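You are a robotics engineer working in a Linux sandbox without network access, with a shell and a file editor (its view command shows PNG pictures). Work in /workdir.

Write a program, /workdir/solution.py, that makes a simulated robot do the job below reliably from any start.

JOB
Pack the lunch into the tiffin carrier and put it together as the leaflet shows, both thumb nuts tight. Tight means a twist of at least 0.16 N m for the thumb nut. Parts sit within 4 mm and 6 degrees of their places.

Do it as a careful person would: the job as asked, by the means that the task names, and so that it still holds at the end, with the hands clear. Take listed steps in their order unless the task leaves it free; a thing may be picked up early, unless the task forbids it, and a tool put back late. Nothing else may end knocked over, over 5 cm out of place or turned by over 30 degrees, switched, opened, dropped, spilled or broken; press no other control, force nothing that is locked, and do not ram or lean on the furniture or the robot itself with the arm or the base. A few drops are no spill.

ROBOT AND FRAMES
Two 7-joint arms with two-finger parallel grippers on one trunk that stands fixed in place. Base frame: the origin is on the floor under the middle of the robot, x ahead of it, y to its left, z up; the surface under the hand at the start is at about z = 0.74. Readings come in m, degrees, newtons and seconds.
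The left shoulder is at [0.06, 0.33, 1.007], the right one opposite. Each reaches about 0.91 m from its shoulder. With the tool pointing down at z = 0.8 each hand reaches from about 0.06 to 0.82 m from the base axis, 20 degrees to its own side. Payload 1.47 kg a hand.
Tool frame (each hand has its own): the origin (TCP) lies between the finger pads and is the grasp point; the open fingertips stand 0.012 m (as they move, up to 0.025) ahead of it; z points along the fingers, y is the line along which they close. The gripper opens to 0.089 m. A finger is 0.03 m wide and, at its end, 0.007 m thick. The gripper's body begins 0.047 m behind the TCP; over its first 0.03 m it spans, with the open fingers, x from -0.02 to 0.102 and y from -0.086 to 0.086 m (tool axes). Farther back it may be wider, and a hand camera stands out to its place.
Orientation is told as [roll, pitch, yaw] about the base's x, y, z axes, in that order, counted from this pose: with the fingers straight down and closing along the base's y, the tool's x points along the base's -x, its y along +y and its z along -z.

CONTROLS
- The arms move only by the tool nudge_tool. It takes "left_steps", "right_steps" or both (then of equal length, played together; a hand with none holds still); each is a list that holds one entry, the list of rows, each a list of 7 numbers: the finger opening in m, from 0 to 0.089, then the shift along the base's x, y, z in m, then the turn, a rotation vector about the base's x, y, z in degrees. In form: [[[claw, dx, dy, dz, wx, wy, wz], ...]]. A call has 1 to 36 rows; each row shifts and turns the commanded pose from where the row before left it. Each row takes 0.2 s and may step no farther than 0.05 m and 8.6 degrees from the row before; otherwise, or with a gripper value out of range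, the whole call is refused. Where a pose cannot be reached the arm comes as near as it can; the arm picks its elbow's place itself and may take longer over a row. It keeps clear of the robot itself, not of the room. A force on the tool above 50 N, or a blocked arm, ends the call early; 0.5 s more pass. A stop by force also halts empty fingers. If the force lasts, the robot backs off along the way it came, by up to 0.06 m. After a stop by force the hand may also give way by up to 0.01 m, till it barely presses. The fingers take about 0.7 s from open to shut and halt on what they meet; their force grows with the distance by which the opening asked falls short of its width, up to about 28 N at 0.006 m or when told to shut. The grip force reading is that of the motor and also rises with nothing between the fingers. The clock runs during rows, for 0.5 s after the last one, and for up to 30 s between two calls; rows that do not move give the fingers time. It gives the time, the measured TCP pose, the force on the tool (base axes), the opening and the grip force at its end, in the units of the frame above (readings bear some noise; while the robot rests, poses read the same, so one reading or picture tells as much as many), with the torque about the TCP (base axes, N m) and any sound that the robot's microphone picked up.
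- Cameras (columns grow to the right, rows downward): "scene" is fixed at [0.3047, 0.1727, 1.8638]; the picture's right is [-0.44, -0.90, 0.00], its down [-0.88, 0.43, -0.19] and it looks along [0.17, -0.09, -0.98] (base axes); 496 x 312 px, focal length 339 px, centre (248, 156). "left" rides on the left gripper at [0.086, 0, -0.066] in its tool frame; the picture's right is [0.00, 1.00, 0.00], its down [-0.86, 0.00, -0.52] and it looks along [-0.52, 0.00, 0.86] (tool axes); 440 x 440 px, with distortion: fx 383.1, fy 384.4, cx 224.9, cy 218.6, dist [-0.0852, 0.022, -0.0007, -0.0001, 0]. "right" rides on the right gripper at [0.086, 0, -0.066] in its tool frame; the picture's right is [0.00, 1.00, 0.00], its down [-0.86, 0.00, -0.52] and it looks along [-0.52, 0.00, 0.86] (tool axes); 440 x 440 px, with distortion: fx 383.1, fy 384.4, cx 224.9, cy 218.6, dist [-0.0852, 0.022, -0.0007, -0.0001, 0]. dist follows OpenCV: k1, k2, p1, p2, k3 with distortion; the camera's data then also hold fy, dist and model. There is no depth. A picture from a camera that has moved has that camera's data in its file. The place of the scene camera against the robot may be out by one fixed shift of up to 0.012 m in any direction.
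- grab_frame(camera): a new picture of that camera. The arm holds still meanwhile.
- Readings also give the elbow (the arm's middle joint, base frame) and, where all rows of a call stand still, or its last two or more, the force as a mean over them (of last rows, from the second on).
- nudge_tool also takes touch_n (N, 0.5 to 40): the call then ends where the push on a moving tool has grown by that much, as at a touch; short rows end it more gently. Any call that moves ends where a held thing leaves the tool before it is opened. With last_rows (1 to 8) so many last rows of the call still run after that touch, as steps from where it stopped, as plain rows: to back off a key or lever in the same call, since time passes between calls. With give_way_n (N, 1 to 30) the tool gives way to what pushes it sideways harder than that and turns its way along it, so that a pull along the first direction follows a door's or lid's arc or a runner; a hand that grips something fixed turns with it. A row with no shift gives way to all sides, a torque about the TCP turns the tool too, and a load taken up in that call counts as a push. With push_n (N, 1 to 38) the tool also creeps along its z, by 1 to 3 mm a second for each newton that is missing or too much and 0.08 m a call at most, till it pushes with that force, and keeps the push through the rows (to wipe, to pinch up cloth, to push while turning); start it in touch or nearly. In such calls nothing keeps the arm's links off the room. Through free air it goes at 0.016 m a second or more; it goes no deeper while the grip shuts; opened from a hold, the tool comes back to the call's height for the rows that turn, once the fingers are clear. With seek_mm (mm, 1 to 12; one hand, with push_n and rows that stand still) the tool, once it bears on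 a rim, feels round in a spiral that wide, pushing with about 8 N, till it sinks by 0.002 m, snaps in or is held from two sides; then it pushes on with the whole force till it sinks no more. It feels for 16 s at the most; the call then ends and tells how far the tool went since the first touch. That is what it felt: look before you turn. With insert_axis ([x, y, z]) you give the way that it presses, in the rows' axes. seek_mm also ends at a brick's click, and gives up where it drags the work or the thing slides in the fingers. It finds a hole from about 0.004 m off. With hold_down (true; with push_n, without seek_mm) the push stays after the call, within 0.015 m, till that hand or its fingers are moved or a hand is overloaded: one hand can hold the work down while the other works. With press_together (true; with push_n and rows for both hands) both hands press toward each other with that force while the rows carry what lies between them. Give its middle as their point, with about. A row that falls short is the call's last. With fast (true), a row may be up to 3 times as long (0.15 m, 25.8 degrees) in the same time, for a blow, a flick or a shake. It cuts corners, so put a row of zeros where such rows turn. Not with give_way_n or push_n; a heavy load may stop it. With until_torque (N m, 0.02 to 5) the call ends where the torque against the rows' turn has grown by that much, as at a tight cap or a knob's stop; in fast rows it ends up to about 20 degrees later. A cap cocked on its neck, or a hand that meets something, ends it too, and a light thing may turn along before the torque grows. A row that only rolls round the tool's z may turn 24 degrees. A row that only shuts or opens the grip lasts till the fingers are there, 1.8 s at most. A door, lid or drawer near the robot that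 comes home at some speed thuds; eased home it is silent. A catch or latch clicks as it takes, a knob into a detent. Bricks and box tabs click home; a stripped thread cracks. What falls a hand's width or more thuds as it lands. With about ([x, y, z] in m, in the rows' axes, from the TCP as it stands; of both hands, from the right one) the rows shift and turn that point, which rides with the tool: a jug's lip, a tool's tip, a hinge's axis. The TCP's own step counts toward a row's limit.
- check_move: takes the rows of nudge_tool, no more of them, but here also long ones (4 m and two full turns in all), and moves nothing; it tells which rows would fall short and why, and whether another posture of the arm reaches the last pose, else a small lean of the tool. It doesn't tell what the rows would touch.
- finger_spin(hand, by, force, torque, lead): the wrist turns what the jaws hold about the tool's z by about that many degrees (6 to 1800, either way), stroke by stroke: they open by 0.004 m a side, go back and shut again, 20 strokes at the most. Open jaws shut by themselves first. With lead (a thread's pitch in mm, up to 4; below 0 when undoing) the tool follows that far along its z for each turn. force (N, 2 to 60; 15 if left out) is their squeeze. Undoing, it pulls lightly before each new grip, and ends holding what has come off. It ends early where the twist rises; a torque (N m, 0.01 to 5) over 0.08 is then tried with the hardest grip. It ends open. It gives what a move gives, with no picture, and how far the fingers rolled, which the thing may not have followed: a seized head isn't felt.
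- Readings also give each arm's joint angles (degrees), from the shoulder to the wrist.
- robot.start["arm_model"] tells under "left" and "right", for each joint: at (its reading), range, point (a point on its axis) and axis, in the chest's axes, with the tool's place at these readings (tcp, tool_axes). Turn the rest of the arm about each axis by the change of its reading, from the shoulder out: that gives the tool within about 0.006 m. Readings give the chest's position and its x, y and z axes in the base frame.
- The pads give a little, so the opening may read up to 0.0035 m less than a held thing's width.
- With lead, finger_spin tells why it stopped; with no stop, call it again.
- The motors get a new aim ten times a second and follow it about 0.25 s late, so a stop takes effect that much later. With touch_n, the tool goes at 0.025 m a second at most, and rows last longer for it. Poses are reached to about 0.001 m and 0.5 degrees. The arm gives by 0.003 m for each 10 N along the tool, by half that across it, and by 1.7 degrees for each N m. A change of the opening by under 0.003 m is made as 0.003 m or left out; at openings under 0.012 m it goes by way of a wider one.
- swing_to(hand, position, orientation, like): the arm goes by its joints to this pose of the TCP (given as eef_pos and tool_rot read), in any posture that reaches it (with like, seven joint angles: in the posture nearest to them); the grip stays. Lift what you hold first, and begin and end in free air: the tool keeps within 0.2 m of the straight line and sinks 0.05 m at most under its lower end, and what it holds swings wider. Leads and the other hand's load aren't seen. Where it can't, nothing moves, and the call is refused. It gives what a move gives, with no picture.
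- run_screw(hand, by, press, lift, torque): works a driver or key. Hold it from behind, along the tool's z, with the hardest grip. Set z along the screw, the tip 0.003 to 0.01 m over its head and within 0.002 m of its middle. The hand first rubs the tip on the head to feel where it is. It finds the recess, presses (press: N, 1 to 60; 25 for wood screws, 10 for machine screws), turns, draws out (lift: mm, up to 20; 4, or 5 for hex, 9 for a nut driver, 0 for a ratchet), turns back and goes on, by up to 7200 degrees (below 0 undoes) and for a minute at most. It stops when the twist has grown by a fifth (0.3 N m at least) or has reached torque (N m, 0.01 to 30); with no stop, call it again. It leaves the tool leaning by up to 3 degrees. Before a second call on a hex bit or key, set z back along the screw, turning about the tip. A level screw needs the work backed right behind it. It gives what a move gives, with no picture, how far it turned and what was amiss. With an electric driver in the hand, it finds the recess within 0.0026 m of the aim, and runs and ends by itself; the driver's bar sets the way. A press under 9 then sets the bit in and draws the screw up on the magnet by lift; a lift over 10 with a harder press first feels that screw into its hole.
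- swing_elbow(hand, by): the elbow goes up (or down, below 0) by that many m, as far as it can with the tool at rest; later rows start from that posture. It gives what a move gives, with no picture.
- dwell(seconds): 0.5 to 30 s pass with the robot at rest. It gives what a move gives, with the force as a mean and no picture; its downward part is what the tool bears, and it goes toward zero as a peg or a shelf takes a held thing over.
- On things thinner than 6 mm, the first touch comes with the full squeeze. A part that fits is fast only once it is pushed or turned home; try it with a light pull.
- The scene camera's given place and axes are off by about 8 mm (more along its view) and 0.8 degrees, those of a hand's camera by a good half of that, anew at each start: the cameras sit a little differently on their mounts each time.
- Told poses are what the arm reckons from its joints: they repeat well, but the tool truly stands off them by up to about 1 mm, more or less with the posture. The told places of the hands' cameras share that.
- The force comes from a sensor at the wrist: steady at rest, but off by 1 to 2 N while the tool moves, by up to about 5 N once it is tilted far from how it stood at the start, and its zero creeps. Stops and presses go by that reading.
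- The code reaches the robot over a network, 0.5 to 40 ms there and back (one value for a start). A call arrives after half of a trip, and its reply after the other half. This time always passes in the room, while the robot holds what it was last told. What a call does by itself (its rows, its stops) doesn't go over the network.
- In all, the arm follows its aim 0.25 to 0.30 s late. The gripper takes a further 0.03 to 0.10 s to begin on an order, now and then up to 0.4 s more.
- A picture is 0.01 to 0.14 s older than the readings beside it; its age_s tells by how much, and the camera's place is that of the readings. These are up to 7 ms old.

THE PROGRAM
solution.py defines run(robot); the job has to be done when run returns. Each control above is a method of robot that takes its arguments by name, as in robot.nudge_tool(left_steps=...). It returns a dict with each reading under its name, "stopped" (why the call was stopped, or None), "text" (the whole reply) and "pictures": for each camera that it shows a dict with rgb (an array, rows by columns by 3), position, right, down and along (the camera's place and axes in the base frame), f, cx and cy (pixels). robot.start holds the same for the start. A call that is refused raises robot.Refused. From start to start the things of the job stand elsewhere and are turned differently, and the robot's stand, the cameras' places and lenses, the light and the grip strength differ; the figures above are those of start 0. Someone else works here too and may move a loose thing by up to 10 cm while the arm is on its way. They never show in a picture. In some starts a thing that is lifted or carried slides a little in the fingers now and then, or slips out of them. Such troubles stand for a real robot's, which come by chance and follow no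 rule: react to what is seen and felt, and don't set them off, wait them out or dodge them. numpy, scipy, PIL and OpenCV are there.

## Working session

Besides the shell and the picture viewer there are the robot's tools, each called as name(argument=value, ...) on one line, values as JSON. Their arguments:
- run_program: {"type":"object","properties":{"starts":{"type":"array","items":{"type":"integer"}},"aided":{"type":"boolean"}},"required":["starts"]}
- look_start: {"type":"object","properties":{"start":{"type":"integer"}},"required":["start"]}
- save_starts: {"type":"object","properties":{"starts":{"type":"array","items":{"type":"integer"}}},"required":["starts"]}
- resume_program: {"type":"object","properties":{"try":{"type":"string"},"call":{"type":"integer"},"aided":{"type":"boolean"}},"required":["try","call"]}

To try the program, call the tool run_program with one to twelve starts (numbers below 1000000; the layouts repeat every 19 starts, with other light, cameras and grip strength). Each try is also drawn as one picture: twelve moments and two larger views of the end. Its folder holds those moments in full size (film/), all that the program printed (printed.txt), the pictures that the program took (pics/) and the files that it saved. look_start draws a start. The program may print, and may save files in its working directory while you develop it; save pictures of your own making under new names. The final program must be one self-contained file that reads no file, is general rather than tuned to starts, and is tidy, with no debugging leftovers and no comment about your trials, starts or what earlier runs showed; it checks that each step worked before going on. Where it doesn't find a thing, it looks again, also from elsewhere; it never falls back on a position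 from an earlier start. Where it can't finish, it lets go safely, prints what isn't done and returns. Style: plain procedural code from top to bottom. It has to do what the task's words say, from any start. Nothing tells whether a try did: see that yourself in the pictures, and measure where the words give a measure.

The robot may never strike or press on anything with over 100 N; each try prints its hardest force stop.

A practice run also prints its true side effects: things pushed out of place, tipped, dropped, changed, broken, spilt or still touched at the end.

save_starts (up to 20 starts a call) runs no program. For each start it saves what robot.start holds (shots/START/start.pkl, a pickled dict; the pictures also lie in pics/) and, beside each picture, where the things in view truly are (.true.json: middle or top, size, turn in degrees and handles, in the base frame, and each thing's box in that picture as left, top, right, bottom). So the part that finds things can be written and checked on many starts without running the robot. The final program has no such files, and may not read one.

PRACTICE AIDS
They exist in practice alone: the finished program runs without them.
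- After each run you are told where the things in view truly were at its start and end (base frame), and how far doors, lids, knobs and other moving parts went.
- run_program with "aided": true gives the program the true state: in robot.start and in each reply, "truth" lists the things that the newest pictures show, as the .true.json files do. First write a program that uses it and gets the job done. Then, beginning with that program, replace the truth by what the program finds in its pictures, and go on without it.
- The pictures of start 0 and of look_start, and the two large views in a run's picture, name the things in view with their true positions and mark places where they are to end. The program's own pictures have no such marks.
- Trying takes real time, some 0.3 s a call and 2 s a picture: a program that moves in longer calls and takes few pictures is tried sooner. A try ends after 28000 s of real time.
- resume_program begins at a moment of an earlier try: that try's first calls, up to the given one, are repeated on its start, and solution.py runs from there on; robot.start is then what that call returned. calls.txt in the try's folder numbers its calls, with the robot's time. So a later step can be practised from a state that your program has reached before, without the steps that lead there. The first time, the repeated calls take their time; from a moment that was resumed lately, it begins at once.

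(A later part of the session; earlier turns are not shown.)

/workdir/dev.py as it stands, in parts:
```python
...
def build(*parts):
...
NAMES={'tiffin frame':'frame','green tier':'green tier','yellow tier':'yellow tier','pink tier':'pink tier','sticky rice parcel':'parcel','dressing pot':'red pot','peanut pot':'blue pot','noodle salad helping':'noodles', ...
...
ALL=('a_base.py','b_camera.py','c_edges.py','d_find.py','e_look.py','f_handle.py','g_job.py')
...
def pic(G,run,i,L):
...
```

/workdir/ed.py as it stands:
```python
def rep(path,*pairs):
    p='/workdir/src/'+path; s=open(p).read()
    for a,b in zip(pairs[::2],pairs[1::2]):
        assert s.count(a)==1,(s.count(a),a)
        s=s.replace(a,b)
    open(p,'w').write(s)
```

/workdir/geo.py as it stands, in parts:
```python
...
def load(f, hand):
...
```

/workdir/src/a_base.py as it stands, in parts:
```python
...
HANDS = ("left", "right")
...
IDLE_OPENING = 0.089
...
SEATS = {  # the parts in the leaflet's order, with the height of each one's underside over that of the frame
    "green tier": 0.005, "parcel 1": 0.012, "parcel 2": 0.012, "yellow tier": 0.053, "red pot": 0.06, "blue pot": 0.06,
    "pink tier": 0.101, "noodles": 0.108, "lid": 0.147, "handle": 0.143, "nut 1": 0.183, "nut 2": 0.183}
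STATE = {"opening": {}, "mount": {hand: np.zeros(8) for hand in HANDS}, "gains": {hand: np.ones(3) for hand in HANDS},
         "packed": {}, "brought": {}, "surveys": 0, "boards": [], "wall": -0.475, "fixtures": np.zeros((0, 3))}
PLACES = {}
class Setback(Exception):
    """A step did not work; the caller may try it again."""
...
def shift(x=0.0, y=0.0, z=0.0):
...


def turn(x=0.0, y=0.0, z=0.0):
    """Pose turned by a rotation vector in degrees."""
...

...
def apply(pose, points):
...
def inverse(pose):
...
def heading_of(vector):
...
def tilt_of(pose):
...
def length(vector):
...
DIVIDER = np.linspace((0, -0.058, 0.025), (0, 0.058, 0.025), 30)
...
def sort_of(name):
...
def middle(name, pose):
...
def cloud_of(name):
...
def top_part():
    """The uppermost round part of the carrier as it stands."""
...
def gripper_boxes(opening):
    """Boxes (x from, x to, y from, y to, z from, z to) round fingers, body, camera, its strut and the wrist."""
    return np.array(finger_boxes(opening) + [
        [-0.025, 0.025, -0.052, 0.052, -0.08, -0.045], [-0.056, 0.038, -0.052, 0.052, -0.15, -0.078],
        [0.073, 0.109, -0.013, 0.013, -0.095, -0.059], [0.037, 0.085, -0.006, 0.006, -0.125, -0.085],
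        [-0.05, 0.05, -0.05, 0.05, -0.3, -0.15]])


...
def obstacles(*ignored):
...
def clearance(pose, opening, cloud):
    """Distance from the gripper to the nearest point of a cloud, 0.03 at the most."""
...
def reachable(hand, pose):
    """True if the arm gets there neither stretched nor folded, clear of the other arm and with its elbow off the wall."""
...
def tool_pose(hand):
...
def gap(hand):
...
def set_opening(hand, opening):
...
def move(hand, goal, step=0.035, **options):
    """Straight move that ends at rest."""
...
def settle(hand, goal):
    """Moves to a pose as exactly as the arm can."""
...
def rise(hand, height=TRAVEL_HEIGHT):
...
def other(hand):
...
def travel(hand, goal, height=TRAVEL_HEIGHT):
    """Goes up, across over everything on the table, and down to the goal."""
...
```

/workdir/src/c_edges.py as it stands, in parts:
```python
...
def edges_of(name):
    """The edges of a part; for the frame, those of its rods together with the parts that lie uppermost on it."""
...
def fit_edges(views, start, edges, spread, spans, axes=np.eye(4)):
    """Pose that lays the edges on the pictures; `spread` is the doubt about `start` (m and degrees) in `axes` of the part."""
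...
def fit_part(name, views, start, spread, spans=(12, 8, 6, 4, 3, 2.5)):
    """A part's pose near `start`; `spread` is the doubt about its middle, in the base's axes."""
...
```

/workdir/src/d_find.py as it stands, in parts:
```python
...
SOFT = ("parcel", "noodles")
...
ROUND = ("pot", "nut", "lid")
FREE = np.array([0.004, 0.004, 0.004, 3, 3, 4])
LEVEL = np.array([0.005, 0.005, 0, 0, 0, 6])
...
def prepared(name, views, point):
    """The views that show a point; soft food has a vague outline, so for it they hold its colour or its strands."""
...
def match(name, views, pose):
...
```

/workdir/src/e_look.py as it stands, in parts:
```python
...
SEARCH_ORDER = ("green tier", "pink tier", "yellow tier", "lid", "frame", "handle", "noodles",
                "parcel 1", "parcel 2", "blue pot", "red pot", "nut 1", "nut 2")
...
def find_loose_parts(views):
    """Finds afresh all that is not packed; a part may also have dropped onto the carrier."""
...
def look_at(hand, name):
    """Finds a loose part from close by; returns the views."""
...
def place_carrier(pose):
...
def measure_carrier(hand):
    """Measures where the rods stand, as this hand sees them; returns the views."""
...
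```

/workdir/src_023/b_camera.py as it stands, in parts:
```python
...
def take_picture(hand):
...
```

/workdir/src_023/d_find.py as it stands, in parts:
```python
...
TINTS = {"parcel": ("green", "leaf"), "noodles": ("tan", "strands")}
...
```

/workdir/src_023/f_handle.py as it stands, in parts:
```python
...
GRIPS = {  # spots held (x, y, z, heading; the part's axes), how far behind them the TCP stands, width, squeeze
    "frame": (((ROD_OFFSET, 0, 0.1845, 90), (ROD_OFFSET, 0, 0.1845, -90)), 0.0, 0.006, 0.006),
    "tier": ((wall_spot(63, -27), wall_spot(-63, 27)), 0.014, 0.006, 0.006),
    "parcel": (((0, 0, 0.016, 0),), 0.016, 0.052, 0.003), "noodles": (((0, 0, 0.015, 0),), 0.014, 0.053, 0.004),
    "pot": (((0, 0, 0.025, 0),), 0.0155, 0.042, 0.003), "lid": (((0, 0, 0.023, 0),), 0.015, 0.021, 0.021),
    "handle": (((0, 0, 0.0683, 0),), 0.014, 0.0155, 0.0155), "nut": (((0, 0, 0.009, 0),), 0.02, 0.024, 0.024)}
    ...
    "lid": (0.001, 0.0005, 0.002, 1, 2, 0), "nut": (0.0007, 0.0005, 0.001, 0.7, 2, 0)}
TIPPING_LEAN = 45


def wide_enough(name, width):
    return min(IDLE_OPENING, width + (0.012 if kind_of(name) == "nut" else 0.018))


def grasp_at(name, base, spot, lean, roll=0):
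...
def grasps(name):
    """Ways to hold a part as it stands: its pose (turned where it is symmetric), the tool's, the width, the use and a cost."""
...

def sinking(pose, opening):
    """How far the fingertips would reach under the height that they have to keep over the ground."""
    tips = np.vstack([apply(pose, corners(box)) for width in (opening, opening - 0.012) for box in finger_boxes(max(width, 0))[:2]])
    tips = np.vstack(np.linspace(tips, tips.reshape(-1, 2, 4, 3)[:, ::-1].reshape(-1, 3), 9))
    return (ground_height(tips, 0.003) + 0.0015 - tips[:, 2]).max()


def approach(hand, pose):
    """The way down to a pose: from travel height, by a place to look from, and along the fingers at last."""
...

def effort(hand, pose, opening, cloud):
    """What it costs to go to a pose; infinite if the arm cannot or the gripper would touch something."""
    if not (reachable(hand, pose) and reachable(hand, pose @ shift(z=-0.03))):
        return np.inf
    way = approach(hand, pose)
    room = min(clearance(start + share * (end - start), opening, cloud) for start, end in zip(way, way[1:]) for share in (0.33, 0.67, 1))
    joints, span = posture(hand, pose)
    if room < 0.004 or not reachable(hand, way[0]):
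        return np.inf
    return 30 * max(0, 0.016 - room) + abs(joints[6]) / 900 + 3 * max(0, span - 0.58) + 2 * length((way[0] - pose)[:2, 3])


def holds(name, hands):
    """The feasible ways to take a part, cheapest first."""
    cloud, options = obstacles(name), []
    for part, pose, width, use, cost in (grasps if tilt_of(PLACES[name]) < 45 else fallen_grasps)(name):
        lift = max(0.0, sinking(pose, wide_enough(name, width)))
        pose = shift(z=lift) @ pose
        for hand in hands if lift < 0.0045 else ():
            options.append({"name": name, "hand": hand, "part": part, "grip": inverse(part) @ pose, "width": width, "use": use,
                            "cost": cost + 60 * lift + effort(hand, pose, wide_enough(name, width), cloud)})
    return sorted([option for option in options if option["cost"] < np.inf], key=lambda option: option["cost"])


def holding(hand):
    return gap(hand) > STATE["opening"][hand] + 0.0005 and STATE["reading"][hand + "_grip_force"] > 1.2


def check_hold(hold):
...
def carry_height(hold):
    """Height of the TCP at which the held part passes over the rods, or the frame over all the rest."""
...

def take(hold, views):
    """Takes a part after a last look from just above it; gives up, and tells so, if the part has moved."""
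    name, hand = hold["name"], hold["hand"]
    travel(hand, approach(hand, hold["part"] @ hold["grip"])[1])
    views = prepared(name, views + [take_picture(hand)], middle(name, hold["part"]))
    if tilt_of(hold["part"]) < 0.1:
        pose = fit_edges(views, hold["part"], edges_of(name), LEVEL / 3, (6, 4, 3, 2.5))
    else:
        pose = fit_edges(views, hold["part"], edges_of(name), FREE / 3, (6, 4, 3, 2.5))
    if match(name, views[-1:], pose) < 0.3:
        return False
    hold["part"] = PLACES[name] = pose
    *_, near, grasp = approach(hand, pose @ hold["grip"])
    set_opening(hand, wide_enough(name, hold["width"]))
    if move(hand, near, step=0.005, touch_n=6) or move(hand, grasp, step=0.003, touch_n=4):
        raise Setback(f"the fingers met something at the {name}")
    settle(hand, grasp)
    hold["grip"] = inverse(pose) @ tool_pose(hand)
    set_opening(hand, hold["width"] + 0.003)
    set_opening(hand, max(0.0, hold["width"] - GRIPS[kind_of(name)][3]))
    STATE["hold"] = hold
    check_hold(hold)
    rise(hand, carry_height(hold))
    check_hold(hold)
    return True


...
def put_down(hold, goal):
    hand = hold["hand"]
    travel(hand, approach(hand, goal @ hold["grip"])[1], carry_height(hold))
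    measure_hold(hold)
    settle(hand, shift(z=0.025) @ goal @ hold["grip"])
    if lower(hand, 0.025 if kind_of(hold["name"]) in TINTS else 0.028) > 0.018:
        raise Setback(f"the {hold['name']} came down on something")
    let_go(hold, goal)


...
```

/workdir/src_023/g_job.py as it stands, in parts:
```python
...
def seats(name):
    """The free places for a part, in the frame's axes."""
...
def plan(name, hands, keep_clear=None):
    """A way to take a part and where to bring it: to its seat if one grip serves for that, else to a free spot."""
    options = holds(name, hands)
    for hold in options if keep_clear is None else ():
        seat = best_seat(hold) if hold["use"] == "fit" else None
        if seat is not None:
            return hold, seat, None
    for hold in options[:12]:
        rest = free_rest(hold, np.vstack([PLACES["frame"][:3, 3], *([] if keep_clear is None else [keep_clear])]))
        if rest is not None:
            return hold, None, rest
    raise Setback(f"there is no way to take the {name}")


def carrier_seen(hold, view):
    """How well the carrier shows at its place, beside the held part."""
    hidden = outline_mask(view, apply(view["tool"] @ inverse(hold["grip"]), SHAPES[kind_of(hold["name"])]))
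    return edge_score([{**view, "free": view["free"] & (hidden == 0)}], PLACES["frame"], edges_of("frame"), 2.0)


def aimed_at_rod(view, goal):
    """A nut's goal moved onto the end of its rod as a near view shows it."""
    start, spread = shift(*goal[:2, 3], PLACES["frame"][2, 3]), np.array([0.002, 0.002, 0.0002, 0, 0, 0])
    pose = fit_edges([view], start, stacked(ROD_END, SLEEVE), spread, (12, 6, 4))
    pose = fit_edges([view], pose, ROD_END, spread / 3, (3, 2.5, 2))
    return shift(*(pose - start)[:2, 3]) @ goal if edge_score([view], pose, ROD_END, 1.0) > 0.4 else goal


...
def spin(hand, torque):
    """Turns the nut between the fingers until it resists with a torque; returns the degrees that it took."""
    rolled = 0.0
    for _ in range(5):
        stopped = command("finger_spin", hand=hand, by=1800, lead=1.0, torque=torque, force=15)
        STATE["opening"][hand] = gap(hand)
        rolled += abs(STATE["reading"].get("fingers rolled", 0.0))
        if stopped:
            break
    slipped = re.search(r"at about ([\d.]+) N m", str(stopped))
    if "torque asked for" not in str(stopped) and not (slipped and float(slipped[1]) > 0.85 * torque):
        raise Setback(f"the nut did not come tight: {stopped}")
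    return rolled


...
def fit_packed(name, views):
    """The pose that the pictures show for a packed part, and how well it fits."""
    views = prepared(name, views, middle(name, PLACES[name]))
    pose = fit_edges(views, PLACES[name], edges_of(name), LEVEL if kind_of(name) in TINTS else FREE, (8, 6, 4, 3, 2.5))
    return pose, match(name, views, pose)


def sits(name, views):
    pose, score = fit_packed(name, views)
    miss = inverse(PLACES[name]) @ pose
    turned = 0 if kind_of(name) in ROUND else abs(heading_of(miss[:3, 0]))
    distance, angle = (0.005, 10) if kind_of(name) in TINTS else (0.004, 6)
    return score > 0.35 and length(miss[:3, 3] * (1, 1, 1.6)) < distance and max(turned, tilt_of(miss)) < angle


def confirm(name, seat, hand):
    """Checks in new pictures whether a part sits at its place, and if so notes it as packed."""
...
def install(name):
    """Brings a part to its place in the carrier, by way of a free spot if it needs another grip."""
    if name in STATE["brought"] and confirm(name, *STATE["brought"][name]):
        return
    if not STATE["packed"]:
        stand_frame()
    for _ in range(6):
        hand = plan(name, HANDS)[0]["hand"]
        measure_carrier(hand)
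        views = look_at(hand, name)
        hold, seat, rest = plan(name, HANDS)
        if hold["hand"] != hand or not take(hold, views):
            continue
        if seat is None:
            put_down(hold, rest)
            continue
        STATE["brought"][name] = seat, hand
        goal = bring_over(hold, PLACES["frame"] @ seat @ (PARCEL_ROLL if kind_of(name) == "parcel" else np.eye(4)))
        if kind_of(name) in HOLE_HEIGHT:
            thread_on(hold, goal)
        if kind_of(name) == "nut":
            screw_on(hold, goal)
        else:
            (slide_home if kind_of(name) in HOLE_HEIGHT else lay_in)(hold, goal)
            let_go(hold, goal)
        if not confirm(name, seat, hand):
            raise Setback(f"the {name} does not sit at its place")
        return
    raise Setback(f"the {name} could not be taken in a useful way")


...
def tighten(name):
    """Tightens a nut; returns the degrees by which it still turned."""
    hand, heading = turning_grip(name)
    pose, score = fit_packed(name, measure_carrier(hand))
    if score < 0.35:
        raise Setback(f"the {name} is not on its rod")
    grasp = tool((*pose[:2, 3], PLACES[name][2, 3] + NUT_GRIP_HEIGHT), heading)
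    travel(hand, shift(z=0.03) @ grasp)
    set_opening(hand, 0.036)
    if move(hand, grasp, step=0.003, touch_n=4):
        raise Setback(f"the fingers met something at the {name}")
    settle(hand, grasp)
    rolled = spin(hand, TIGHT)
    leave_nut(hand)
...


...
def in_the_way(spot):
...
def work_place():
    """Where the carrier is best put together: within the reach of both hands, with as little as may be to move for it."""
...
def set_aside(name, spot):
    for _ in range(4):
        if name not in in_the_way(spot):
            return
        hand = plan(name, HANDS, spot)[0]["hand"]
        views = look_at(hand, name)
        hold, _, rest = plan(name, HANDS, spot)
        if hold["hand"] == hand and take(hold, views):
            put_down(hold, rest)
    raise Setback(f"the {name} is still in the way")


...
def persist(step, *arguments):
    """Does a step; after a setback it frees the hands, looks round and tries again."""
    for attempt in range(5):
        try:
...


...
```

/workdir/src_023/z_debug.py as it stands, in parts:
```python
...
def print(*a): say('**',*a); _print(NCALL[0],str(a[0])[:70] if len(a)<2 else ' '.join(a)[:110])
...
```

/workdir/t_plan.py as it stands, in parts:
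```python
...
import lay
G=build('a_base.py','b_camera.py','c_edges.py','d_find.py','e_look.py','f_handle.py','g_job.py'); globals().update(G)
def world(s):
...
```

```bash
cd /workdir && cat > e2.py <<'EOF'
from ed import rep
rep('f_handle.py',
'''def wide_enough(name, width):
    return min(IDLE_OPENING, width + (0.012 if kind_of(name) == "nut" else 0.018))
''','''def wide_enough(name, width):
    return min(IDLE_OPENING, width + (0.007 if in_carrier(name) else 0.012 if kind_of(name) == "nut" else 0.018))
''',
'''def sinking(pose, opening):''','''def cramped_grasps(name, plain):
    """Grasps that get a part out of a tier where it lies amiss: off its middle or aslant, to keep off wall and rods."""
    rolls = (0,) if kind_of(name) in ROUND else (0, 7, -7, 14, -14)
    for (part, pose, width, use, cost), aside, roll, higher in itertools.product(plain, (0, 0.006, -0.006, 0.01, -0.01), rolls, (0, 0.005)):
        cramped = shift(z=higher) @ pose @ shift(z=0.015) @ turn(x=roll) @ shift(aside, 0, -0.015)
        yield part, cramped, width, "move" if use == "fit" else use, cost + 30 * abs(aside) + abs(roll) / 40 + 60 * higher


def sinking(pose, opening):''',
'''    cloud, options = obstacles(name), []
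    for part, pose, width, use, cost in (grasps if tilt_of(PLACES[name]) < 45 else fallen_grasps)(name):
''','''    cloud, options = obstacles(name), []
    plain = (grasps if tilt_of(PLACES[name]) < 45 else fallen_grasps)(name)
    for part, pose, width, use, cost in cramped_grasps(name, plain) if in_carrier(name) and kind_of(name) in FOOD else plain:
''',
'''    if not (reachable(hand, pose) and reachable(hand, pose @ shift(z=-0.03))):
        return np.inf''','''    if not (reachable(hand, pose) and clearance(pose, opening, cloud) > 0.004 and reachable(hand, pose @ shift(z=-0.03))):
        return np.inf''',
'''    return gap(hand) > STATE["opening"][hand] + 0.0005 and STATE["reading"][hand + "_grip_force"] > 1.2
''','''    return gap(hand) > STATE["opening"][hand] + 0.0005 or STATE["reading"][hand + "_grip_force"] > 1.2
''',
'''    """Takes a part after a last look from just above it; gives up, and tells so, if the part has moved."""
    name, hand = hold["name"], hold["hand"]
    travel(hand, approach(hand, hold["part"] @ hold["grip"])[1])
    views = prepared(name, views + [take_picture(hand)], middle(name, hold["part"]))
    if tilt_of(hold["part"]) < 0.1:
        pose = fit_edges(views, hold["part"], edges_of(name), LEVEL / 3, (6, 4, 3, 2.5))
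    else:
        pose = fit_edges(views, hold["part"], edges_of(name), FREE / 3, (6, 4, 3, 2.5))
    if match(name, views[-1:], pose) < 0.3:
        return False
    hold["part"] = PLACES[name] = pose
    *_, near, grasp = approach(hand, pose @ hold["grip"])
    set_opening(hand, wide_enough(name, hold["width"]))
    if move(hand, near, step=0.005, touch_n=6) or move(hand, grasp, step=0.003, touch_n=4):
        raise Setback(f"the fingers met something at the {name}")
    settle(hand, grasp)
    hold["grip"] = inverse(pose) @ tool_pose(hand)
    set_opening(hand, hold["width"] + 0.003)
    set_opening(hand, max(0.0, hold["width"] - GRIPS[kind_of(name)][3]))
    STATE["hold"] = hold
    check_hold(hold)
    rise(hand, carry_height(hold))
''','''    """Takes a part, with two more looks on the way down; gives up, and tells so, if the part has moved."""
    name, hand, centre = hold["name"], hold["hand"], middle(hold["name"], hold["part"])
    spread = (LEVEL if tilt_of(hold["part"]) < 0.1 else FREE) / 3
    travel(hand, approach(hand, hold["part"] @ hold["grip"])[1])
    views = prepared(name, views + [take_picture(hand)], centre)
    pose = fit_part(name, views, hold["part"], spread, (6, 4, 3, 2.5))
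    if match(name, views[-1:], pose) < 0.3:
        return False
    hold["part"] = PLACES[name] = pose
    *_, near, grasp = approach(hand, pose @ hold["grip"])
    set_opening(hand, wide_enough(name, hold["width"]))
    reach_for(name, hand, near, 0.005)
    if not still_there(name, prepared(name, [take_picture(hand)], centre)):
        return False
    reach_for(name, hand, grasp, 0.001 if kind_of(name) in SOFT else 0.003)
    settle(hand, grasp)
    hold["grip"] = inverse(pose) @ tool_pose(hand)
    set_opening(hand, hold["width"] + 0.003)
    set_opening(hand, max(0.0, hold["width"] - GRIPS[kind_of(name)][3]))
    check_hold(hold)
    STATE["hold"] = hold
    rise(hand, carry_height(hold))
''',
'''def take(hold, views):''','''def reach_for(name, hand, pose, step):
    """Goes to a pose at a part; the shorter the step, the lighter the touch that stops it."""
    if move(hand, pose, step=step, touch_n=1.5 + 900 * step):
        raise Setback(f"the fingers met something at the {name}")


def still_there(name, views):
    pose = fit_part(name, views, PLACES[name], FREE / 4, (8, 6, 4, 3)) if views else PLACES[name]
    return not views or match(name, views, pose) > 0.25 and length(middle(name, pose) - middle(name, PLACES[name])) < 0.006


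def take(hold, views):''',
'0.025 if kind_of(hold["name"]) in TINTS else 0.028','0.025 if kind_of(hold["name"]) in SOFT else 0.028',
'TIPPING_LEAN = 45\n','TIPPING_LEAN = 45\nFOOD = (*SOFT, "pot")\n')
rep('g_job.py',
'''        if rest is not None:
            return hold, None, rest
    raise Setback(f"there is no way to take the {name}")
''','''        if rest is not None:
            return hold, None, rest
    return None


def look_and_plan(name, keep_clear=None):
    """Plans from the near views of the hand that is to take a part; returns the plan and the views."""
    rough = plan(name, HANDS, keep_clear)
    first = rough[0]["hand"] if rough else HANDS[int(PLACES[name][1, 3] < 0.05)]
    for hand in (first, other(first)):
        if keep_clear is None:
            measure_carrier(hand)
        views = look_at(hand, name)
        way = plan(name, (hand,), keep_clear)
        if way:
            return *way, views
    raise Setback(f"there is no way to take the {name}")
''',
'''    pose = fit_edges(views, PLACES[name], edges_of(name), LEVEL if kind_of(name) in TINTS else FREE, (8, 6, 4, 3, 2.5))
''','''    pose = fit_part(name, views, PLACES[name], LEVEL if kind_of(name) in SOFT else FREE, (8, 6, 4, 3, 2.5))
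''',
'''    distance, angle = (0.005, 10) if kind_of(name) in TINTS else (0.004, 6)
    return score > 0.35 and length(miss[:3, 3] * (1, 1, 1.6)) < distance and max(turned, tilt_of(miss)) < angle
''','''    return score > 0.35 and length(miss[:3, 3] * (1, 1, 1.6)) < 0.004 and max(turned, tilt_of(miss)) < 6
''',
'''    for _ in range(6):
        hand = plan(name, HANDS)[0]["hand"]
        measure_carrier(hand)
        views = look_at(hand, name)
        hold, seat, rest = plan(name, HANDS)
        if hold["hand"] != hand or not take(hold, views):
            continue
''','''    for _ in range(8):
        hold, seat, rest, views = look_and_plan(name)
        if not take(hold, views):
            continue
''',
'STATE["brought"][name] = seat, hand\n','STATE["brought"][name] = seat, hold["hand"]\n',
'if not confirm(name, seat, hand):\n            raise','if not confirm(name, seat, hold["hand"]):\n            raise',
'''    for _ in range(4):
        if name not in in_the_way(spot):
            return
        hand = plan(name, HANDS, spot)[0]["hand"]
        views = look_at(hand, name)
        hold, _, rest = plan(name, HANDS, spot)
        if hold["hand"] == hand and take(hold, views):
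''','''    for _ in range(5):
        if name not in in_the_way(spot):
            return
        hold, _, rest, views = look_and_plan(name, spot)
        if take(hold, views):
''',
'for attempt in range(5):','for attempt in range(8):',
'''    if move(hand, grasp, step=0.003, touch_n=4):
        raise Setback(f"the fingers met something at the {name}")
''','''    reach_for(name, hand, grasp, 0.003)
''')
EOF
python e2.py; grep -n "TINTS" src/*.py; cat t_plan.py
```

```text
from dev import *
import lay
G=build('a_base.py','b_camera.py','c_edges.py','d_find.py','e_look.py','f_handle.py','g_job.py'); globals().update(G)
def world(s):
    PLACES.clear(); STATE['packed']={}; STATE['boards']=[]; T=lay.things(s); STATE['reading']={h+'_joint angles':[0]*7 for h in HANDS}
    if s in(9,11): T+=[t for t in load_run(G,[r for r in RUNS if r.endswith('start%d'%s)][0],['none'])[1] if t['name']=='tier board']
    for t in T:
        if 'size' not in t: continue
        n=NAMES.get(t['name'],t['name']); c=t['centre']; P=shift(c[0],c[1],c[2]-t['size'][2]/2)@turn(z=t['yaw'])
        if 'board' in n: STATE['boards'].append((P,np.array(t['size'][:2])))
        if n=='lunch board': STATE['wall']=c[1]-0.37
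        if n in('parcel','nut'): n+=' 2' if n+' 1' in PLACES else ' 1'
        if n in SEATS or n=='frame':
            if t['tilt']>45: P=shift(*c)@turn(z=180 if 'pot' in n else 180)@turn(y=t['tilt'])@shift(z=-t['size'][2]/2)
            PLACES[n]=P
    for n in PLACES:
        if tilt_of(PLACES[n])<45:
            if PLACES[n][2,3]-TABLE>0.0015 and abs(PLACES[n][2,3]-0.75)>0.0015 and n!='frame': PLACES[n]=sloped(n,PLACES[n])
    STATE["wall"]=STATE["wall"]+0.0
    far=max(cloud_of(n)[:,0].max() for n in PLACES if -0.15<PLACES[n][1,3]<0.35)+0.04; fy=PLACES['frame'][1,3]
    STATE['fixtures']=stacked([(far+0.19*k,y,TABLE+0.27*k) for y in np.arange(fy-.25,fy+.2,.02) for k in np.linspace(0,1,17)],[(x,STATE['wall'],z) for x in np.arange(0.1,0.9,0.02) for z in np.arange(TABLE,1.4,0.02)])
if __name__=='__main__':
  for s in range(int(sys.argv[1]),19,2):
    world(s); t0=time.time(); out=''
    try:
        miss=[n for n in SEATS if n not in PLACES]
        if miss: print(s,'missing',miss); continue
        goal=work_place(); out+='%s %.0f%s dL%.2f dR%.2f%s:'%(goal[:3,3].round(2),heading_of(goal[:3,0]),' stay' if goal is PLACES['frame'] else '',*[length((goal[:3,3]-SHOULDER[h])[:2]) for h in HANDS],'' if workable(goal) else ' UNWORKABLE')
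        for n in in_the_way(goal[:3,3]):
            hold,_,rest=plan(n,HANDS,goal[:3,3]); view_poses(hold['hand'],middle(n,PLACES[n]),2); PLACES[n]=rest; out+=' <%s %s>'%(n,hold['hand'][0])
        if goal is not PLACES['frame']: hold,end=frame_move(goal); PLACES['frame']=end; out+=' F'+hold['hand'][0]+hold['use'][0]
        for n in SEATS:
            out+=' '+n[0]+n[-1]+':'
            for k in range(4):
                hold,seat,rest=plan(n,HANDS); view_poses(hold['hand'],middle(n,PLACES[n]),2); view_poses(hold['hand'],PLACES['frame'][:3,3]+0.15*UP,3,(0.23,),(-10,0,10))
                out+=hold['hand'][0].upper()+('' if seat is not None else '('+hold['use']+')')
                if seat is not None: break
                PLACES[n]=rest if hold['use']!='tip' else shift(*middle(n,rest)[:2],ground_height(rest[None,:3,3])[0])
            else: raise Setback('loop')
            STATE['packed'][n]=seat; place_carrier(PLACES['frame'])
    except Setback as e: out+=' !! '+str(e)
    print(s,'%.0fs'%(time.time()-t0),out)
```

```bash
cd /workdir && cat > t_cramp.py <<'EOF'
from t_plan import *
for s in (0,3):
  for name,offs in (('parcel 2',[(0,0,0),(.004,0,0),(-.006,0,0),(0,.006,0),(-.004,.012,0),(-.003,0,12),(-.002,.004,25)]),('blue pot',[(.006,0,0),(.009,0,0),(0,.02,0),(-.006,.028,0),(-.006,0,0)]),('noodles',[(0,0,15),(.008,0,0),(0,.008,0),(0,.014,0),(.004,.008,60)])):
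    world(s); PLACES['frame']=work_place()
    for n in SEATS:
        if n==name: break
        STATE['packed'][n]=seats(n)[0]
    place_carrier(PLACES['frame']); seat=seats(name)[0]; o=[]
    for x,y,a in offs:
        PLACES[name]=PLACES['frame']@seat@shift(x,y)@turn(z=a); t0=time.time(); w=plan(name,HANDS)
        o.append('%s:%s %.0fs'%((x,y,a),w and '%.1f/%d'%(w[0]['cost'],w[0]['width']*1e3),time.time()-t0))
    print(s,name,*o,sep=' | ',flush=True)
EOF
(python t_cramp.py > /tmp/c.txt 2>&1 &) ; python t_plan.py 1 | cut -c1-200; cat /tmp/c.txt
```

```text
1 3s [0.53 0.   0.74] 91 dL0.57 dR0.57: Frf gr:L p1:L p2:R(move)R yr:L rt:R bt:R pr:L ns:R ld:R he:R n1:R n2:R(move)R
3 3s [0.42 0.12 0.74] -79 stay dL0.41 dR0.57: gr:L p1:R p2:R yr:L rt:L bt:R(move)R pr:L ns:L ld:R he:R n1:R(move)R n2:R(move)R
5 3s [0.5  0.05 0.74] 108 dL0.52 dR0.58: Frf gr:L p1:R p2:R yr:L rt:R bt:R pr:L ns:R ld:R he:R n1:R(move)R n2:R(move)R
7 2s [0.34 0.15 0.74] 125 dL0.33 dR0.55: Frf gr:L p1:L(move)L p2:R yr:L rt:L bt:R pr:L ns:R ld:R he:R n1:L n2:R(move)R
9 2s [0.53 0.02 0.74] 96 dL0.56 dR0.58: Frf gr:L p1:R p2:R yr:L rt:R(move)R bt:L pr:L ns:R ld:R he:R n1:R n2:R
11 2s [0.54 0.   0.74] 91 dL0.58 dR0.59: Flf gr:L p1:R p2:R yr:R rt:R bt:R pr:L ns:R ld:R he:R n1:R(move)R n2:R
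13 2s [0.56 0.02 0.74] 96 dL0.59 dR0.61: Flf gr:L p1:R p2:R(move)R yr:L rt:R bt:R pr:L ns:R ld:R he:R n1:R n2:L(move)L
15 3s [0.48 0.13 0.74] 125 dL0.47 dR0.62: Frf gr:L p1:R(move)R p2:R yr:R rt:L bt:R(move)R pr:L ns:L ld:R he:R n1:L n2:L(move)L
17 3s [0.51 0.11 0.74] 125 dL0.50 dR0.63: <parcel 1 r> <nut 2 l> Flf gr:L p1:R p2:L(move)L yr:L rt:L bt:R pr:L ns:L ld:R he:R n1:R n2:L
0 | parcel 2 | (0, 0, 0):None 1s | (0.004, 0, 0):None 1s | (-0.006, 0, 0):None 1s | (0, 0.006, 0):None 1s | (-0.004, 0.012, 0):None 1s | (-0.003, 0, 12):None 1s | (-0.002, 0.004, 25):None 1s
0 | blue pot | (0.006, 0, 0):None 1s | (0.009, 0, 0):None 1s | (0, 0.02, 0):None 1s | (-0.006, 0.028, 0):None 1s | (-0.006, 0, 0):0.7/42 1s
0 | noodles | (0, 0, 15):None 0s | (0.008, 0, 0):None 0s | (0, 0.008, 0):1.1/53 0s | (0, 0.014, 0):1.1/53 0s | (0.004, 0.008, 60):None 0s
3 | parcel 2 | (0, 0, 0):None 1s | (0.004, 0, 0):None 1s | (-0.006, 0, 0):None 1s | (0, 0.006, 0):None 1s | (-0.004, 0.012, 0):None 1s | (-0.003, 0, 12):None 1s | (-0.002, 0.004, 25):None 1s
3 | blue pot | (0.006, 0, 0):None 1s | (0.009, 0, 0):None 1s | (0, 0.02, 0):None 1s | (-0.006, 0.028, 0):None 1s | (-0.006, 0, 0):0.7/42 1s
```

```bash
cd /workdir && cat > t_cramp2.py <<'EOF'
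from t_plan import *
s=0
for name,offs in (('parcel 2',[(0,0,0),(.004,0,0),(-.006,0,0),(0,.006,0),(-.004,.012,0),(-.003,0,12),(-.002,.004,25)]),('blue pot',[(0,0,0),(.006,0,0),(.009,0,0),(0,.02,0),(-.006,.028,0),(-.006,0,0)]),('noodles',[(0,0,0),(0,0,15),(.008,0,0),(0,.008,0),(0,.014,0),(.004,.008,60)])):
    world(s); PLACES['frame']=work_place()
    for n in SEATS:
        if n==name: break
        STATE['packed'][n]=seats(n)[0]
    place_carrier(PLACES['frame']); seat=seats(name)[0]
    for x,y,a in offs:
        PLACES[name]=PLACES['frame']@seat@shift(x,y)@turn(z=a); cloud=obstacles(name); O=[]
        for part,pose,width,use,cost in cramped_grasps(name,grasps(name)):
            op=wide_enough(name,width); lift=max(0,sinking(pose,op)); pose=shift(z=lift)@pose
            O.append((round(clearance(pose,op,cloud),4),-cost,width,lift,pose,op))
        b=max(O,key=lambda o:o[:2]); pose,op=b[4:]
        way=approach('right',pose); room=min(clearance(s0 + sh * (e - s0), op, cloud) for s0, e in zip(way, way[1:]) for sh in (0.33, 0.67, 1))
        print(name,(x,y,a),np.round(b[:4],4),'way %.4f'%room,{k:round(clearance(pose,op,c)*1e3,1) for k,c in (('tier',cloud_of(top_part())),('frame',cloud_of('frame')),('div',apply(PLACES[top_part()],DIVIDER)))},'tilt %.0f'%(180-tilt_of(pose)))
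EOF
python t_cramp2.py
```

```text
parcel 2 (0, 0, 0) [ 0.    -0.     0.052  0.   ] way 0.0000 {'tier': np.float64(0.5), 'frame': np.float64(0.0), 'div': np.float64(13.5)} tilt 0
parcel 2 (0.004, 0, 0) [ 0.    -0.     0.052  0.   ] way 0.0000 {'tier': np.float64(0.3), 'frame': np.float64(0.0), 'div': np.float64(17.5)} tilt 0
parcel 2 (-0.006, 0, 0) [ 0.    -0.     0.052  0.   ] way 0.0000 {'tier': np.float64(1.6), 'frame': np.float64(0.0), 'div': np.float64(7.5)} tilt 0
parcel 2 (0, 0.006, 0) [ 0.    -0.     0.052  0.   ] way 0.0000 {'tier': np.float64(0.0), 'frame': np.float64(0.0), 'div': np.float64(13.5)} tilt 0
parcel 2 (-0.004, 0.012, 0) [ 0.    -0.     0.052  0.   ] way 0.0000 {'tier': np.float64(0.0), 'frame': np.float64(0.0), 'div': np.float64(9.5)} tilt 0
parcel 2 (-0.003, 0, 12) [ 0.0014 -0.75    0.052   0.    ] way 0.0014 {'tier': np.float64(1.4), 'frame': np.float64(1.7), 'div': np.float64(3.7)} tilt 15
parcel 2 (-0.002, 0.004, 25) [ 6.000e-04 -1.105e+00  5.200e-02  0.000e+00] way 0.0000 {'tier': np.float64(0.6), 'frame': np.float64(3.3), 'div': np.float64(1.1)} tilt 17
blue pot (0, 0, 0) [ 0.0038 -0.48    0.042   0.    ] way 0.0038 {'tier': np.float64(4.7), 'frame': np.float64(3.8), 'div': np.float64(4.6)} tilt 0
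blue pot (0.006, 0, 0) [ 0.0037 -1.05    0.042   0.    ] way 0.0037 {'tier': np.float64(3.7), 'frame': np.float64(12.8), 'div': np.float64(4.1)} tilt 15
blue pot (0.009, 0, 0) [ 0.0023 -1.05    0.042   0.    ] way 0.0023 {'tier': np.float64(2.3), 'frame': np.float64(13.6), 'div': np.float64(6.9)} tilt 15
blue pot (0, 0.02, 0) [ 0.0018 -0.6     0.042   0.    ] way 0.0018 {'tier': np.float64(5.1), 'frame': np.float64(1.8), 'div': np.float64(4.5)} tilt 0
blue pot (-0.006, 0.028, 0) [ 0.0037 -0.6     0.042   0.    ] way 0.0037 {'tier': np.float64(3.7), 'frame': np.float64(4.6), 'div': np.float64(4.5)} tilt 0
blue pot (-0.006, 0, 0) [ 0.0045 -0.3     0.042   0.    ] way 0.0045 {'tier': np.float64(5.2), 'frame': np.float64(5.3), 'div': np.float64(4.5)} tilt 0
noodles (0, 0, 0) [ 0.0036 -0.6     0.053   0.    ] way 0.0036 {'tier': np.float64(3.6), 'frame': np.float64(15.5), 'div': np.float64(0.0)} tilt 8
noodles (0, 0, 15) [ 0.0033 -0.6     0.053   0.    ] way 0.0033 {'tier': np.float64(3.3), 'frame': np.float64(16.1), 'div': np.float64(0.0)} tilt 8
noodles (0.008, 0, 0) [ 0.0036 -0.6     0.053   0.    ] way 0.0036 {'tier': np.float64(3.6), 'frame': np.float64(15.3), 'div': np.float64(3.2)} tilt 8
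noodles (0, 0.008, 0) [ 0.0045 -1.225   0.053   0.    ] way 0.0045 {'tier': np.float64(4.5), 'frame': np.float64(10.0), 'div': np.float64(0.0)} tilt 17
noodles (0, 0.014, 0) [ 0.0055 -0.83    0.053   0.    ] way 0.0055 {'tier': np.float64(5.5), 'frame': np.float64(13.5), 'div': np.float64(0.0)} tilt 16
noodles (0.004, 0.008, 60) [ 0.0036 -0.6     0.053   0.    ] way 0.0036 {'tier': np.float64(3.6), 'frame': np.float64(9.1), 'div': np.float64(9.2)} tilt 8
```

```bash
cd /workdir && grep -H " held [0-9]" runs/01[67]_*/dbg.txt runs/023*/dbg.txt | python -c "
import sys,re,numpy as np
for l in sys.stdin:
    v=re.findall(r'\[([^\]]*)\]',l); a=np.array(v[0].split(),float); r=np.array(v[1].split(),float); e=np.array(v[2].split(),float) if len(v)>2 else np.zeros(3)
    if abs(a).max()>2.2 or abs(r).max()>2.5 or abs(e).max()>2.9: print(re.sub(r' +',' ',l.replace('runs/','').replace('/dbg.txt:',''))[:140].rstrip())
"; echo; grep -H "confirm \(parcel\|red\|blue\|noodles\)" runs/01[67]_*/dbg.txt runs/023*/dbg.txt | python -c "
import sys,re,numpy as np
n=0
for l in sys.stdin:
    v=re.findall(r'\[([^\]]*)\]',l); e=np.array(v[-1].split(),float); y=re.findall(r' y(-?[\d.]+)',l); n+=1
    if np.linalg.norm(e[:2])>2.5 or (y and abs(float(y[0]))>3.5): print(re.sub(r' +',' ',l.replace('runs/','').replace('/dbg.txt:',''))[:140].rstrip())
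print(n)"
```

```text
016_start0 271 366s held 49 moved [-2.6 0.9 -4.1] [ 0.1 2.1 -0.3] m0.90 [-0.8 -2.6 -3.5] y0.1 t7/7
016_start0 414 563s held 82 moved [ 2.5 -0.4 3.3] [ 0.1 0. -0.2] m0.74 [-0.3 -2.8 2.4] y-0.4 t7/7
016_start12 207 276s held 38 moved [ 3.6 -0.1 2. ] [ 0.1 0.2 -0.1] m0.55 [0.9 1. 2.2] y0.2 t0/0
016_start12 754 992s held 119 moved [-0.1 -0.1 1.9] [0. 1.1 0. ] m0.48 [-0.1 -0.1 3.1] y0.0 t1/0
016_start14 298 386s held 55 moved [2.7 0.4 2.2] [ 0.3 -0.5 0.1] m0.74 [ 0.1 -1.8 2.4] y-0.2 t7/7
016_start14 432 567s held 75 moved [-3.7 -0.3 -2. ] [-0.1 2.4 -0. ] m0.63 [-3.2 1.7 -1.8] y0.0 t2/0
016_start14 683 888s held 112 moved [-1. 1.2 0.7] [ 0.4 2.8 -1.1] m0.68 [-0.6 0.6 0.5] y-1.6 t3/0
016_start14 810 1035s held 132 moved [-2. -0.7 3.4] [-0.5 1.6 0.2] m0.58 [ 0.4 -0.4 2.8] y-0.1 t2/0
016_start14 831 1058s held 134 moved [ 0.3 -0.1 0.7] [-0.1 -0.3 0. ] m0.52 [ 0. -0.7 3.4] y-0.1 t1/0
016_start14 837 1064s held 135 moved [ 0.1 -0.1 -0.2] [-0.1 0. 0. ] m0.51 [-0. 0.1 3.4] y-0.1 t1/0
016_start14 842 1068s held 136 moved [0.2 0.1 0.2] [ 0. -0.1 0. ] m0.52 [ 0.3 -0.1 3.4] y-0.1 t1/0
016_start14 848 1074s held 137 moved [-0.4 0.3 -0.3] [ 0.1 0.2 -0. ] m0.52 [-0.1 -0.4 3.1] y-0.1 t1/0
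016_start14 853 1079s held 138 moved [ 0. -0.3 -0. ] [-0. -0. 0.] m0.52 [ 0. -0.4 3.1] y-0.1 t1/0
016_start14 858 1083s held 139 moved [0.2 0.2 0. ] [ 0.1 -0. 0. ] m0.58 [-0.2 0.1 3.1] y-0.1 t1/0
016_start3 484 628s held 85 moved [-1. 0.3 -2.3] [ 0.2 1.8 -0.1] m0.83 [ 0.3 0.5 -1. ] y0.0 t2/0
016_start3 664 853s held 112 moved [ 0.3 -0.2 3.6] [-0.1 2. 0.1] m0.71 [ 0.4 -0.8 3.4] y0.4 t2/1
016_start3 792 1012s held 132 moved [-1.9 0.7 2.8] [ 0.4 1.5 -0.4] m0.57 [-0.3 -0.3 2.7] y0.0 t2/0
016_start6 273 329s held 61 moved [ 3.7 -0.5 2.2] [-0. -2.8 -0.6] m0.86 [1.2 1. 2.3] y-1.1 t3/0
017_start6 204 262s held 37 moved [0. 0. 0.] [-0. -0. 0.] m0.01 [3.4 0.2 1. ] y2.9 t0/1
017_start7 152 203s held 33 moved [0. 0. 0.] [-0. 0. 0.] m0.03 [-18.5 -7.6 2.8] y17.9 t0/5
023_start12 543 747s held 124 moved [-0. 0. 0.] [-0. -0. -0.] m0.01 [-4.2 0. 1.8] y-3.2 t0/1
023_start121500 1951s held 320 moved [ 0. 0. -0.] [-0. 0. 0.] m0.00 [0.7 3.1 0.7] y-11.3 t0/0
023_start4 419 567s held 89 moved [ 0.3 0.2 -0.3] [ 0.1 -0.4 0. ] m0.60 [ 0.7 -0.2 -3.4] y0.0 t0/179
023_start6 196 263s held 37 moved [-0. 0. 0.] [ 0. -0. -0.] m0.01 [7.2 0.5 1.4] y3.9 t0/2

017_start4 514 653s confirm parcel 2 m0.77 fit [ 2.8 -1.4 0. ] 2 t0 seat [0.3 2.9 0. ] y-0.7 t0/0
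023_start121525 1980s confirm noodles m0.64 fit [-2.4 0.5 0. ] 10 t0 seat [0.6 2.1 0. ] y-11.2 t0/0
023_start121579 2050s confirm noodles m0.57 fit [-1.8 1.2 0. ] 9 t0 seat [0.8 2. 0. ] y-11.3 t0/0
023_start15 351 448s confirm parcel 1 m0.65 fit [ 1.1 -0.5 0. ] -1 t0 seat [ 0.4 -2.6 0. ] y-0.4 t0/0
023_start41037 1368s confirm red pot m0.15 fit [-4.2 -0.6 0.3] -0 t6 seat [-35.6 37.2 0.5] y0.0 t0/0
023_start41106 1451s confirm red pot m0.14 fit [-4.4 0.8 -0.7] -0 t3 seat [-35.7 37.4 0.5] y0.0 t0/0
023_start41185 1555s confirm red pot m0.13 fit [-3.8 0.3 1.1] 0 t4 seat [-35.5 37.3 0.5] y0.0 t0/0
48
```

```bash
cd /workdir && cat > e3.py <<'EOF'
from ed import rep
rep('a_base.py','''        [-0.05, 0.05, -0.05, 0.05, -0.3, -0.15]])''','''        [-0.04, 0.04, -0.04, 0.04, -0.18, -0.15], [-0.05, 0.05, -0.05, 0.05, -0.3, -0.18]])''')
rep('f_handle.py','''def effort(hand, pose, opening, cloud):
    """What it costs to go to a pose; infinite if the arm cannot or the gripper would touch something."""
    if not (reachable(hand, pose) and clearance(pose, opening, cloud) > 0.004 and''','''def effort(hand, pose, opening, cloud, least_room=0.004):
    """What it costs to go to a pose; infinite if the arm cannot or the gripper would touch something."""
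    if not (reachable(hand, pose) and clearance(pose, opening, cloud) > least_room and''',
'if room < 0.004 or not','if room < least_room or not',
'''    return 30 * max(0, 0.016 - room) +''','''    return 30 * max(0, 0.016 - room) + 300 * max(0, 0.004 - room) +''',
'''    cloud, options = obstacles(name), []
    plain = (grasps if tilt_of(PLACES[name]) < 45 else fallen_grasps)(name)
    for part, pose, width, use, cost in cramped_grasps(name, plain) if in_carrier(name) and kind_of(name) in FOOD else plain:
        lift = max(0.0, sinking(pose, wide_enough(name, width)))
''','''    cloud, cramped, options = obstacles(name), in_carrier(name) and kind_of(name) in FOOD, []
    plain = (grasps if tilt_of(PLACES[name]) < 45 else fallen_grasps)(name)
    for part, pose, width, use, cost in cramped_grasps(name, plain) if cramped else plain:
        opening = wide_enough(name, width)
        lift = max(0.0, sinking(pose, opening))
''','effort(hand, pose, wide_enough(name, width), cloud)})','effort(hand, pose, opening, cloud, 0.0005 if cramped else 0.004)})')
EOF
python e3.py; python t_cramp.py | head -3
```

```text
0 | parcel 2 | (0, 0, 0):None 1s | (0.004, 0, 0):None 1s | (-0.006, 0, 0):None 1s | (0, 0.006, 0):None 1s | (-0.004, 0.012, 0):None 1s | (-0.003, 0, 12):2.1/52 1s | (-0.002, 0.004, 25):2.7/52 1s
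0 | blue pot | (0.006, 0, 0):1.3/42 1s | (0.009, 0, 0):1.8/42 1s | (0, 0.02, 0):1.7/42 1s | (-0.006, 0.028, 0):1.1/42 1s | (-0.006, 0, 0):0.7/42 1s
0 | noodles | (0, 0, 15):1.2/53 1s | (0.008, 0, 0):1.2/53 1s | (0, 0.008, 0):1.0/53 1s | (0, 0.014, 0):1.0/53 1s | (0.004, 0.008, 60):1.2/53 0sTraceback (most recent call last):
  File "/workdir/t_cramp.py", line 12, in <module>
    print(s,name,*o,sep=' | ',flush=True)
    ~~~~~^^^^^^^^^^^^^^^^^^^^^^^^^^^^^^^^
BrokenPipeError: [Errno 32] Broken pipe
Exception ignored on flushing sys.stdout:
BrokenPipeError: [Errno 32] Broken pipe
```

```bash
cd /workdir && cat > t_cramp2.py <<'EOF'
from t_plan import *
s=0; name='parcel 2'
world(s); PLACES['frame']=work_place()
for n in SEATS:
    if n==name: break
    STATE['packed'][n]=seats(n)[0]
place_carrier(PLACES['frame']); seat=seats(name)[0]; PLACES[name]=PLACES['frame']@seat
for a in (0,180):
  for aside in (0,.006,.01):
    for roll in (0,7,10):
        pose=grasp_at(name,PLACES[name]@turn(z=a),GRIPS['parcel'][0][0],0)@shift(z=.015)@turn(x=roll)@shift(aside*(1 if a else -1),0,-.015)
        print(a,aside,roll,{k:float(round(clearance(pose,.059,c)*1e3,1)) for k,c in (('tier',cloud_of(top_part())),('frame',cloud_of('frame')),('div',apply(PLACES[top_part()],DIVIDER)))})
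EOF
python t_cramp2.py
```

```text
0 0 0 {'tier': 0.5, 'frame': 0.0, 'div': 13.5}
0 0 7 {'tier': 0.0, 'frame': 3.5, 'div': 13.5}
0 0 10 {'tier': 0.0, 'frame': 5.5, 'div': 13.5}
0 0.006 0 {'tier': 1.6, 'frame': 0.0, 'div': 7.5}
0 0.006 7 {'tier': 0.0, 'frame': 3.5, 'div': 7.5}
0 0.006 10 {'tier': 0.0, 'frame': 8.9, 'div': 7.5}
0 0.01 0 {'tier': 1.6, 'frame': 0.0, 'div': 3.5}
0 0.01 7 {'tier': 0.0, 'frame': 3.5, 'div': 3.5}
0 0.01 10 {'tier': 0.0, 'frame': 8.9, 'div': 3.5}
180 0 0 {'tier': 0.5, 'frame': 0.0, 'div': 13.5}
180 0 7 {'tier': 0.0, 'frame': 0.0, 'div': 13.5}
180 0 10 {'tier': 0.0, 'frame': 0.0, 'div': 13.5}
180 0.006 0 {'tier': 1.6, 'frame': 0.0, 'div': 7.5}
180 0.006 7 {'tier': 0.0, 'frame': 0.0, 'div': 7.5}
180 0.006 10 {'tier': 0.0, 'frame': 0.0, 'div': 7.5}
180 0.01 0 {'tier': 1.6, 'frame': 0.0, 'div': 3.5}
180 0.01 7 {'tier': 0.0, 'frame': 0.0, 'div': 3.5}
180 0.01 10 {'tier': 0.0, 'frame': 0.0, 'div': 3.5}
```

```bash
cd /workdir && cat > e4.py <<'EOF'
from ed import rep
rep('f_handle.py','''    rolls = (0,) if kind_of(name) in ROUND else (0, 7, -7, 14, -14)
''','''    rolls, lifts = ((0,), (0, 0.004)) if kind_of(name) in ROUND else ((0, 6, -6, 12, -12), (0, 0.004, 0.008))
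''','rolls, (0, 0.005)):','rolls, lifts):')
EOF
python e4.py; python t_cramp.py 2>&1 | head -3; cat > t_sur.py <<'EOF'
"""Regression of surveys against the truth: python t_sur.py PART NPARTS [glob]"""
from dev import *
G=build(*ALL[:5]); globals().update({k:v for k,v in G.items() if not k.startswith('__') and k not in('grid',)}); G['look_closer']=lambda *a:False
jobs=[]
for run in sorted(sum([glob.glob('runs/'+g) for g in (sys.argv[3:] or ['01[67]_*','023_*'])],[])):
    if not os.path.exists(run+'/log.pkl'): continue
    L=pickle.load(open(run+'/log.pkl','rb')); starts=[i for i,l in enumerate(L) if l['tag']=='survey' and (i==0 or L[i-1]['tag']!='survey') and i+14<len(L)]
    jobs+=[(run,L,i) for i in (starts[:1] if not run.startswith('runs/023') else starts[:5])]
for run,L,i in jobs[int(sys.argv[1])::int(sys.argv[2])]:
    j=next(k for k in range(i+13,len(L)) if L[k]['tag'] not in('cal','survey')); s,p=pickle.loads(L[j]['state']); STATE.update(s); PLACES.clear(); PLACES.update({k:v for k,v in p.items() if k in s['packed'] or k=='frame' and s['packed']})
    V=[pic(G,run,k,L) for k in range(i,i+13)]; T=[t for v in V for t in v['truth']]; find_loose_parts(V); o=[]
    for n in SEARCH_ORDER:
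        if n in s['packed'] or n=='frame' and s['packed']: continue
        if n not in PLACES: o.append(n+' missing'); continue
        c=middle(n,PLACES[n]); t=min([t for t in T if NAMES.get(t['name'])==sort_of(n)] or [None],key=lambda t:t and length(c-t['centre']))
        if t is None: o.append(n+' phantom'); continue
        y=0 if kind_of(n) in ROUND or t['tilt']>45 else (heading_of(PLACES[n][:3,0])-t['yaw']+90)%180-90
        if length(c-t['centre'])>.005 or abs(y)>6 or abs(tilt_of(PLACES[n])-t['tilt'])>12: o.append('%s %s y%.0f t%.0f/%d'%(n,((c-t['centre'])*1e3).round(),y,tilt_of(PLACES[n]),t['tilt']))
    print(run[5:],i,*o,flush=True)
EOF
(python t_sur.py 0 2 > /tmp/s0.txt 2>&1 &); time python t_sur.py 1 2 > /tmp/s1.txt 2>&1; sleep 15; sort /tmp/s0.txt /tmp/s1.txt | awk 'NF>2'; cat /tmp/s0.txt /tmp/s1.txt | wc -l
```

```text
0 | parcel 2 | (0, 0, 0):2.0/52 1s | (0.004, 0, 0):2.0/52 1s | (-0.006, 0, 0):1.8/52 1s | (0, 0.006, 0):2.4/52 1s | (-0.004, 0.012, 0):2.5/52 1s | (-0.003, 0, 12):1.7/52 1s | (-0.002, 0.004, 25):2.2/52 1s
0 | blue pot | (0.006, 0, 0):1.3/42 1s | (0.009, 0, 0):1.8/42 1s | (0, 0.02, 0):1.6/42 1s | (-0.006, 0.028, 0):1.1/42 1s | (-0.006, 0, 0):0.8/42 1s
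0 | noodles | (0, 0, 15):0.9/53 1s | (0.008, 0, 0):0.9/53 1s | (0, 0.008, 0):0.8/53 1s | (0, 0.014, 0):1.1/53 1s | (0.004, 0.008, 60):0.8/53 1s
Still running in the background as job /tmp/bash_jobs.1000/5fd2c2dadd85 (pid 7124).
```

```bash
cd /workdir; cat /tmp/bash_jobs.1000/5fd2c2dadd85/rc 2>/dev/null; pgrep -af t_sur; sort /tmp/s0.txt /tmp/s1.txt | awk 'NF>2'; cat /tmp/s0.txt /tmp/s1.txt | wc -l
```

```text
0
    j=next(k for k in range(i+13,len(L)) if L[k]['tag'] not in('cal','survey')); s,p=pickle.loads(L[j]['state']); STATE.update(s); PLACES.clear(); PLACES.update({k:v for k,v in p.items() if k in s['packed'] or k=='frame' and s['packed']})
  File "/workdir/t_sur.py", line 10, in <module>
016_start3 0 parcel 1 [-2. -1. -5.] y3 t0/11
017_start1 0 parcel 1 [-2. -2. -5.] y-4 t0/14
017_start3 0 parcel 1 [-2. -1. -5.] y4 t0/11
017_start4 0 red pot [477. 247.  -1.] y0 t23/82
017_start6 0 nut 2 [313. 852.   5.] y0 t91/0
023_start15 123 blue pot [538. 929. 691.] y0 t21/85
023_start15 141 blue pot [526. 922. 690.] y0 t16/85
023_start15 159 blue pot [539. 927. 693.] y0 t19/85
023_start4 111 nut 2 [-0.  2.  0.] y0 t0/180
023_start4 57 green tier phantom pink tier phantom yellow tier phantom lid phantom frame phantom handle phantom noodles phantom parcel 1 phantom parcel 2 phantom blue pot phantom red pot phantom nut 1 phantom nut 2 phantom
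Traceback (most recent call last):
39
```

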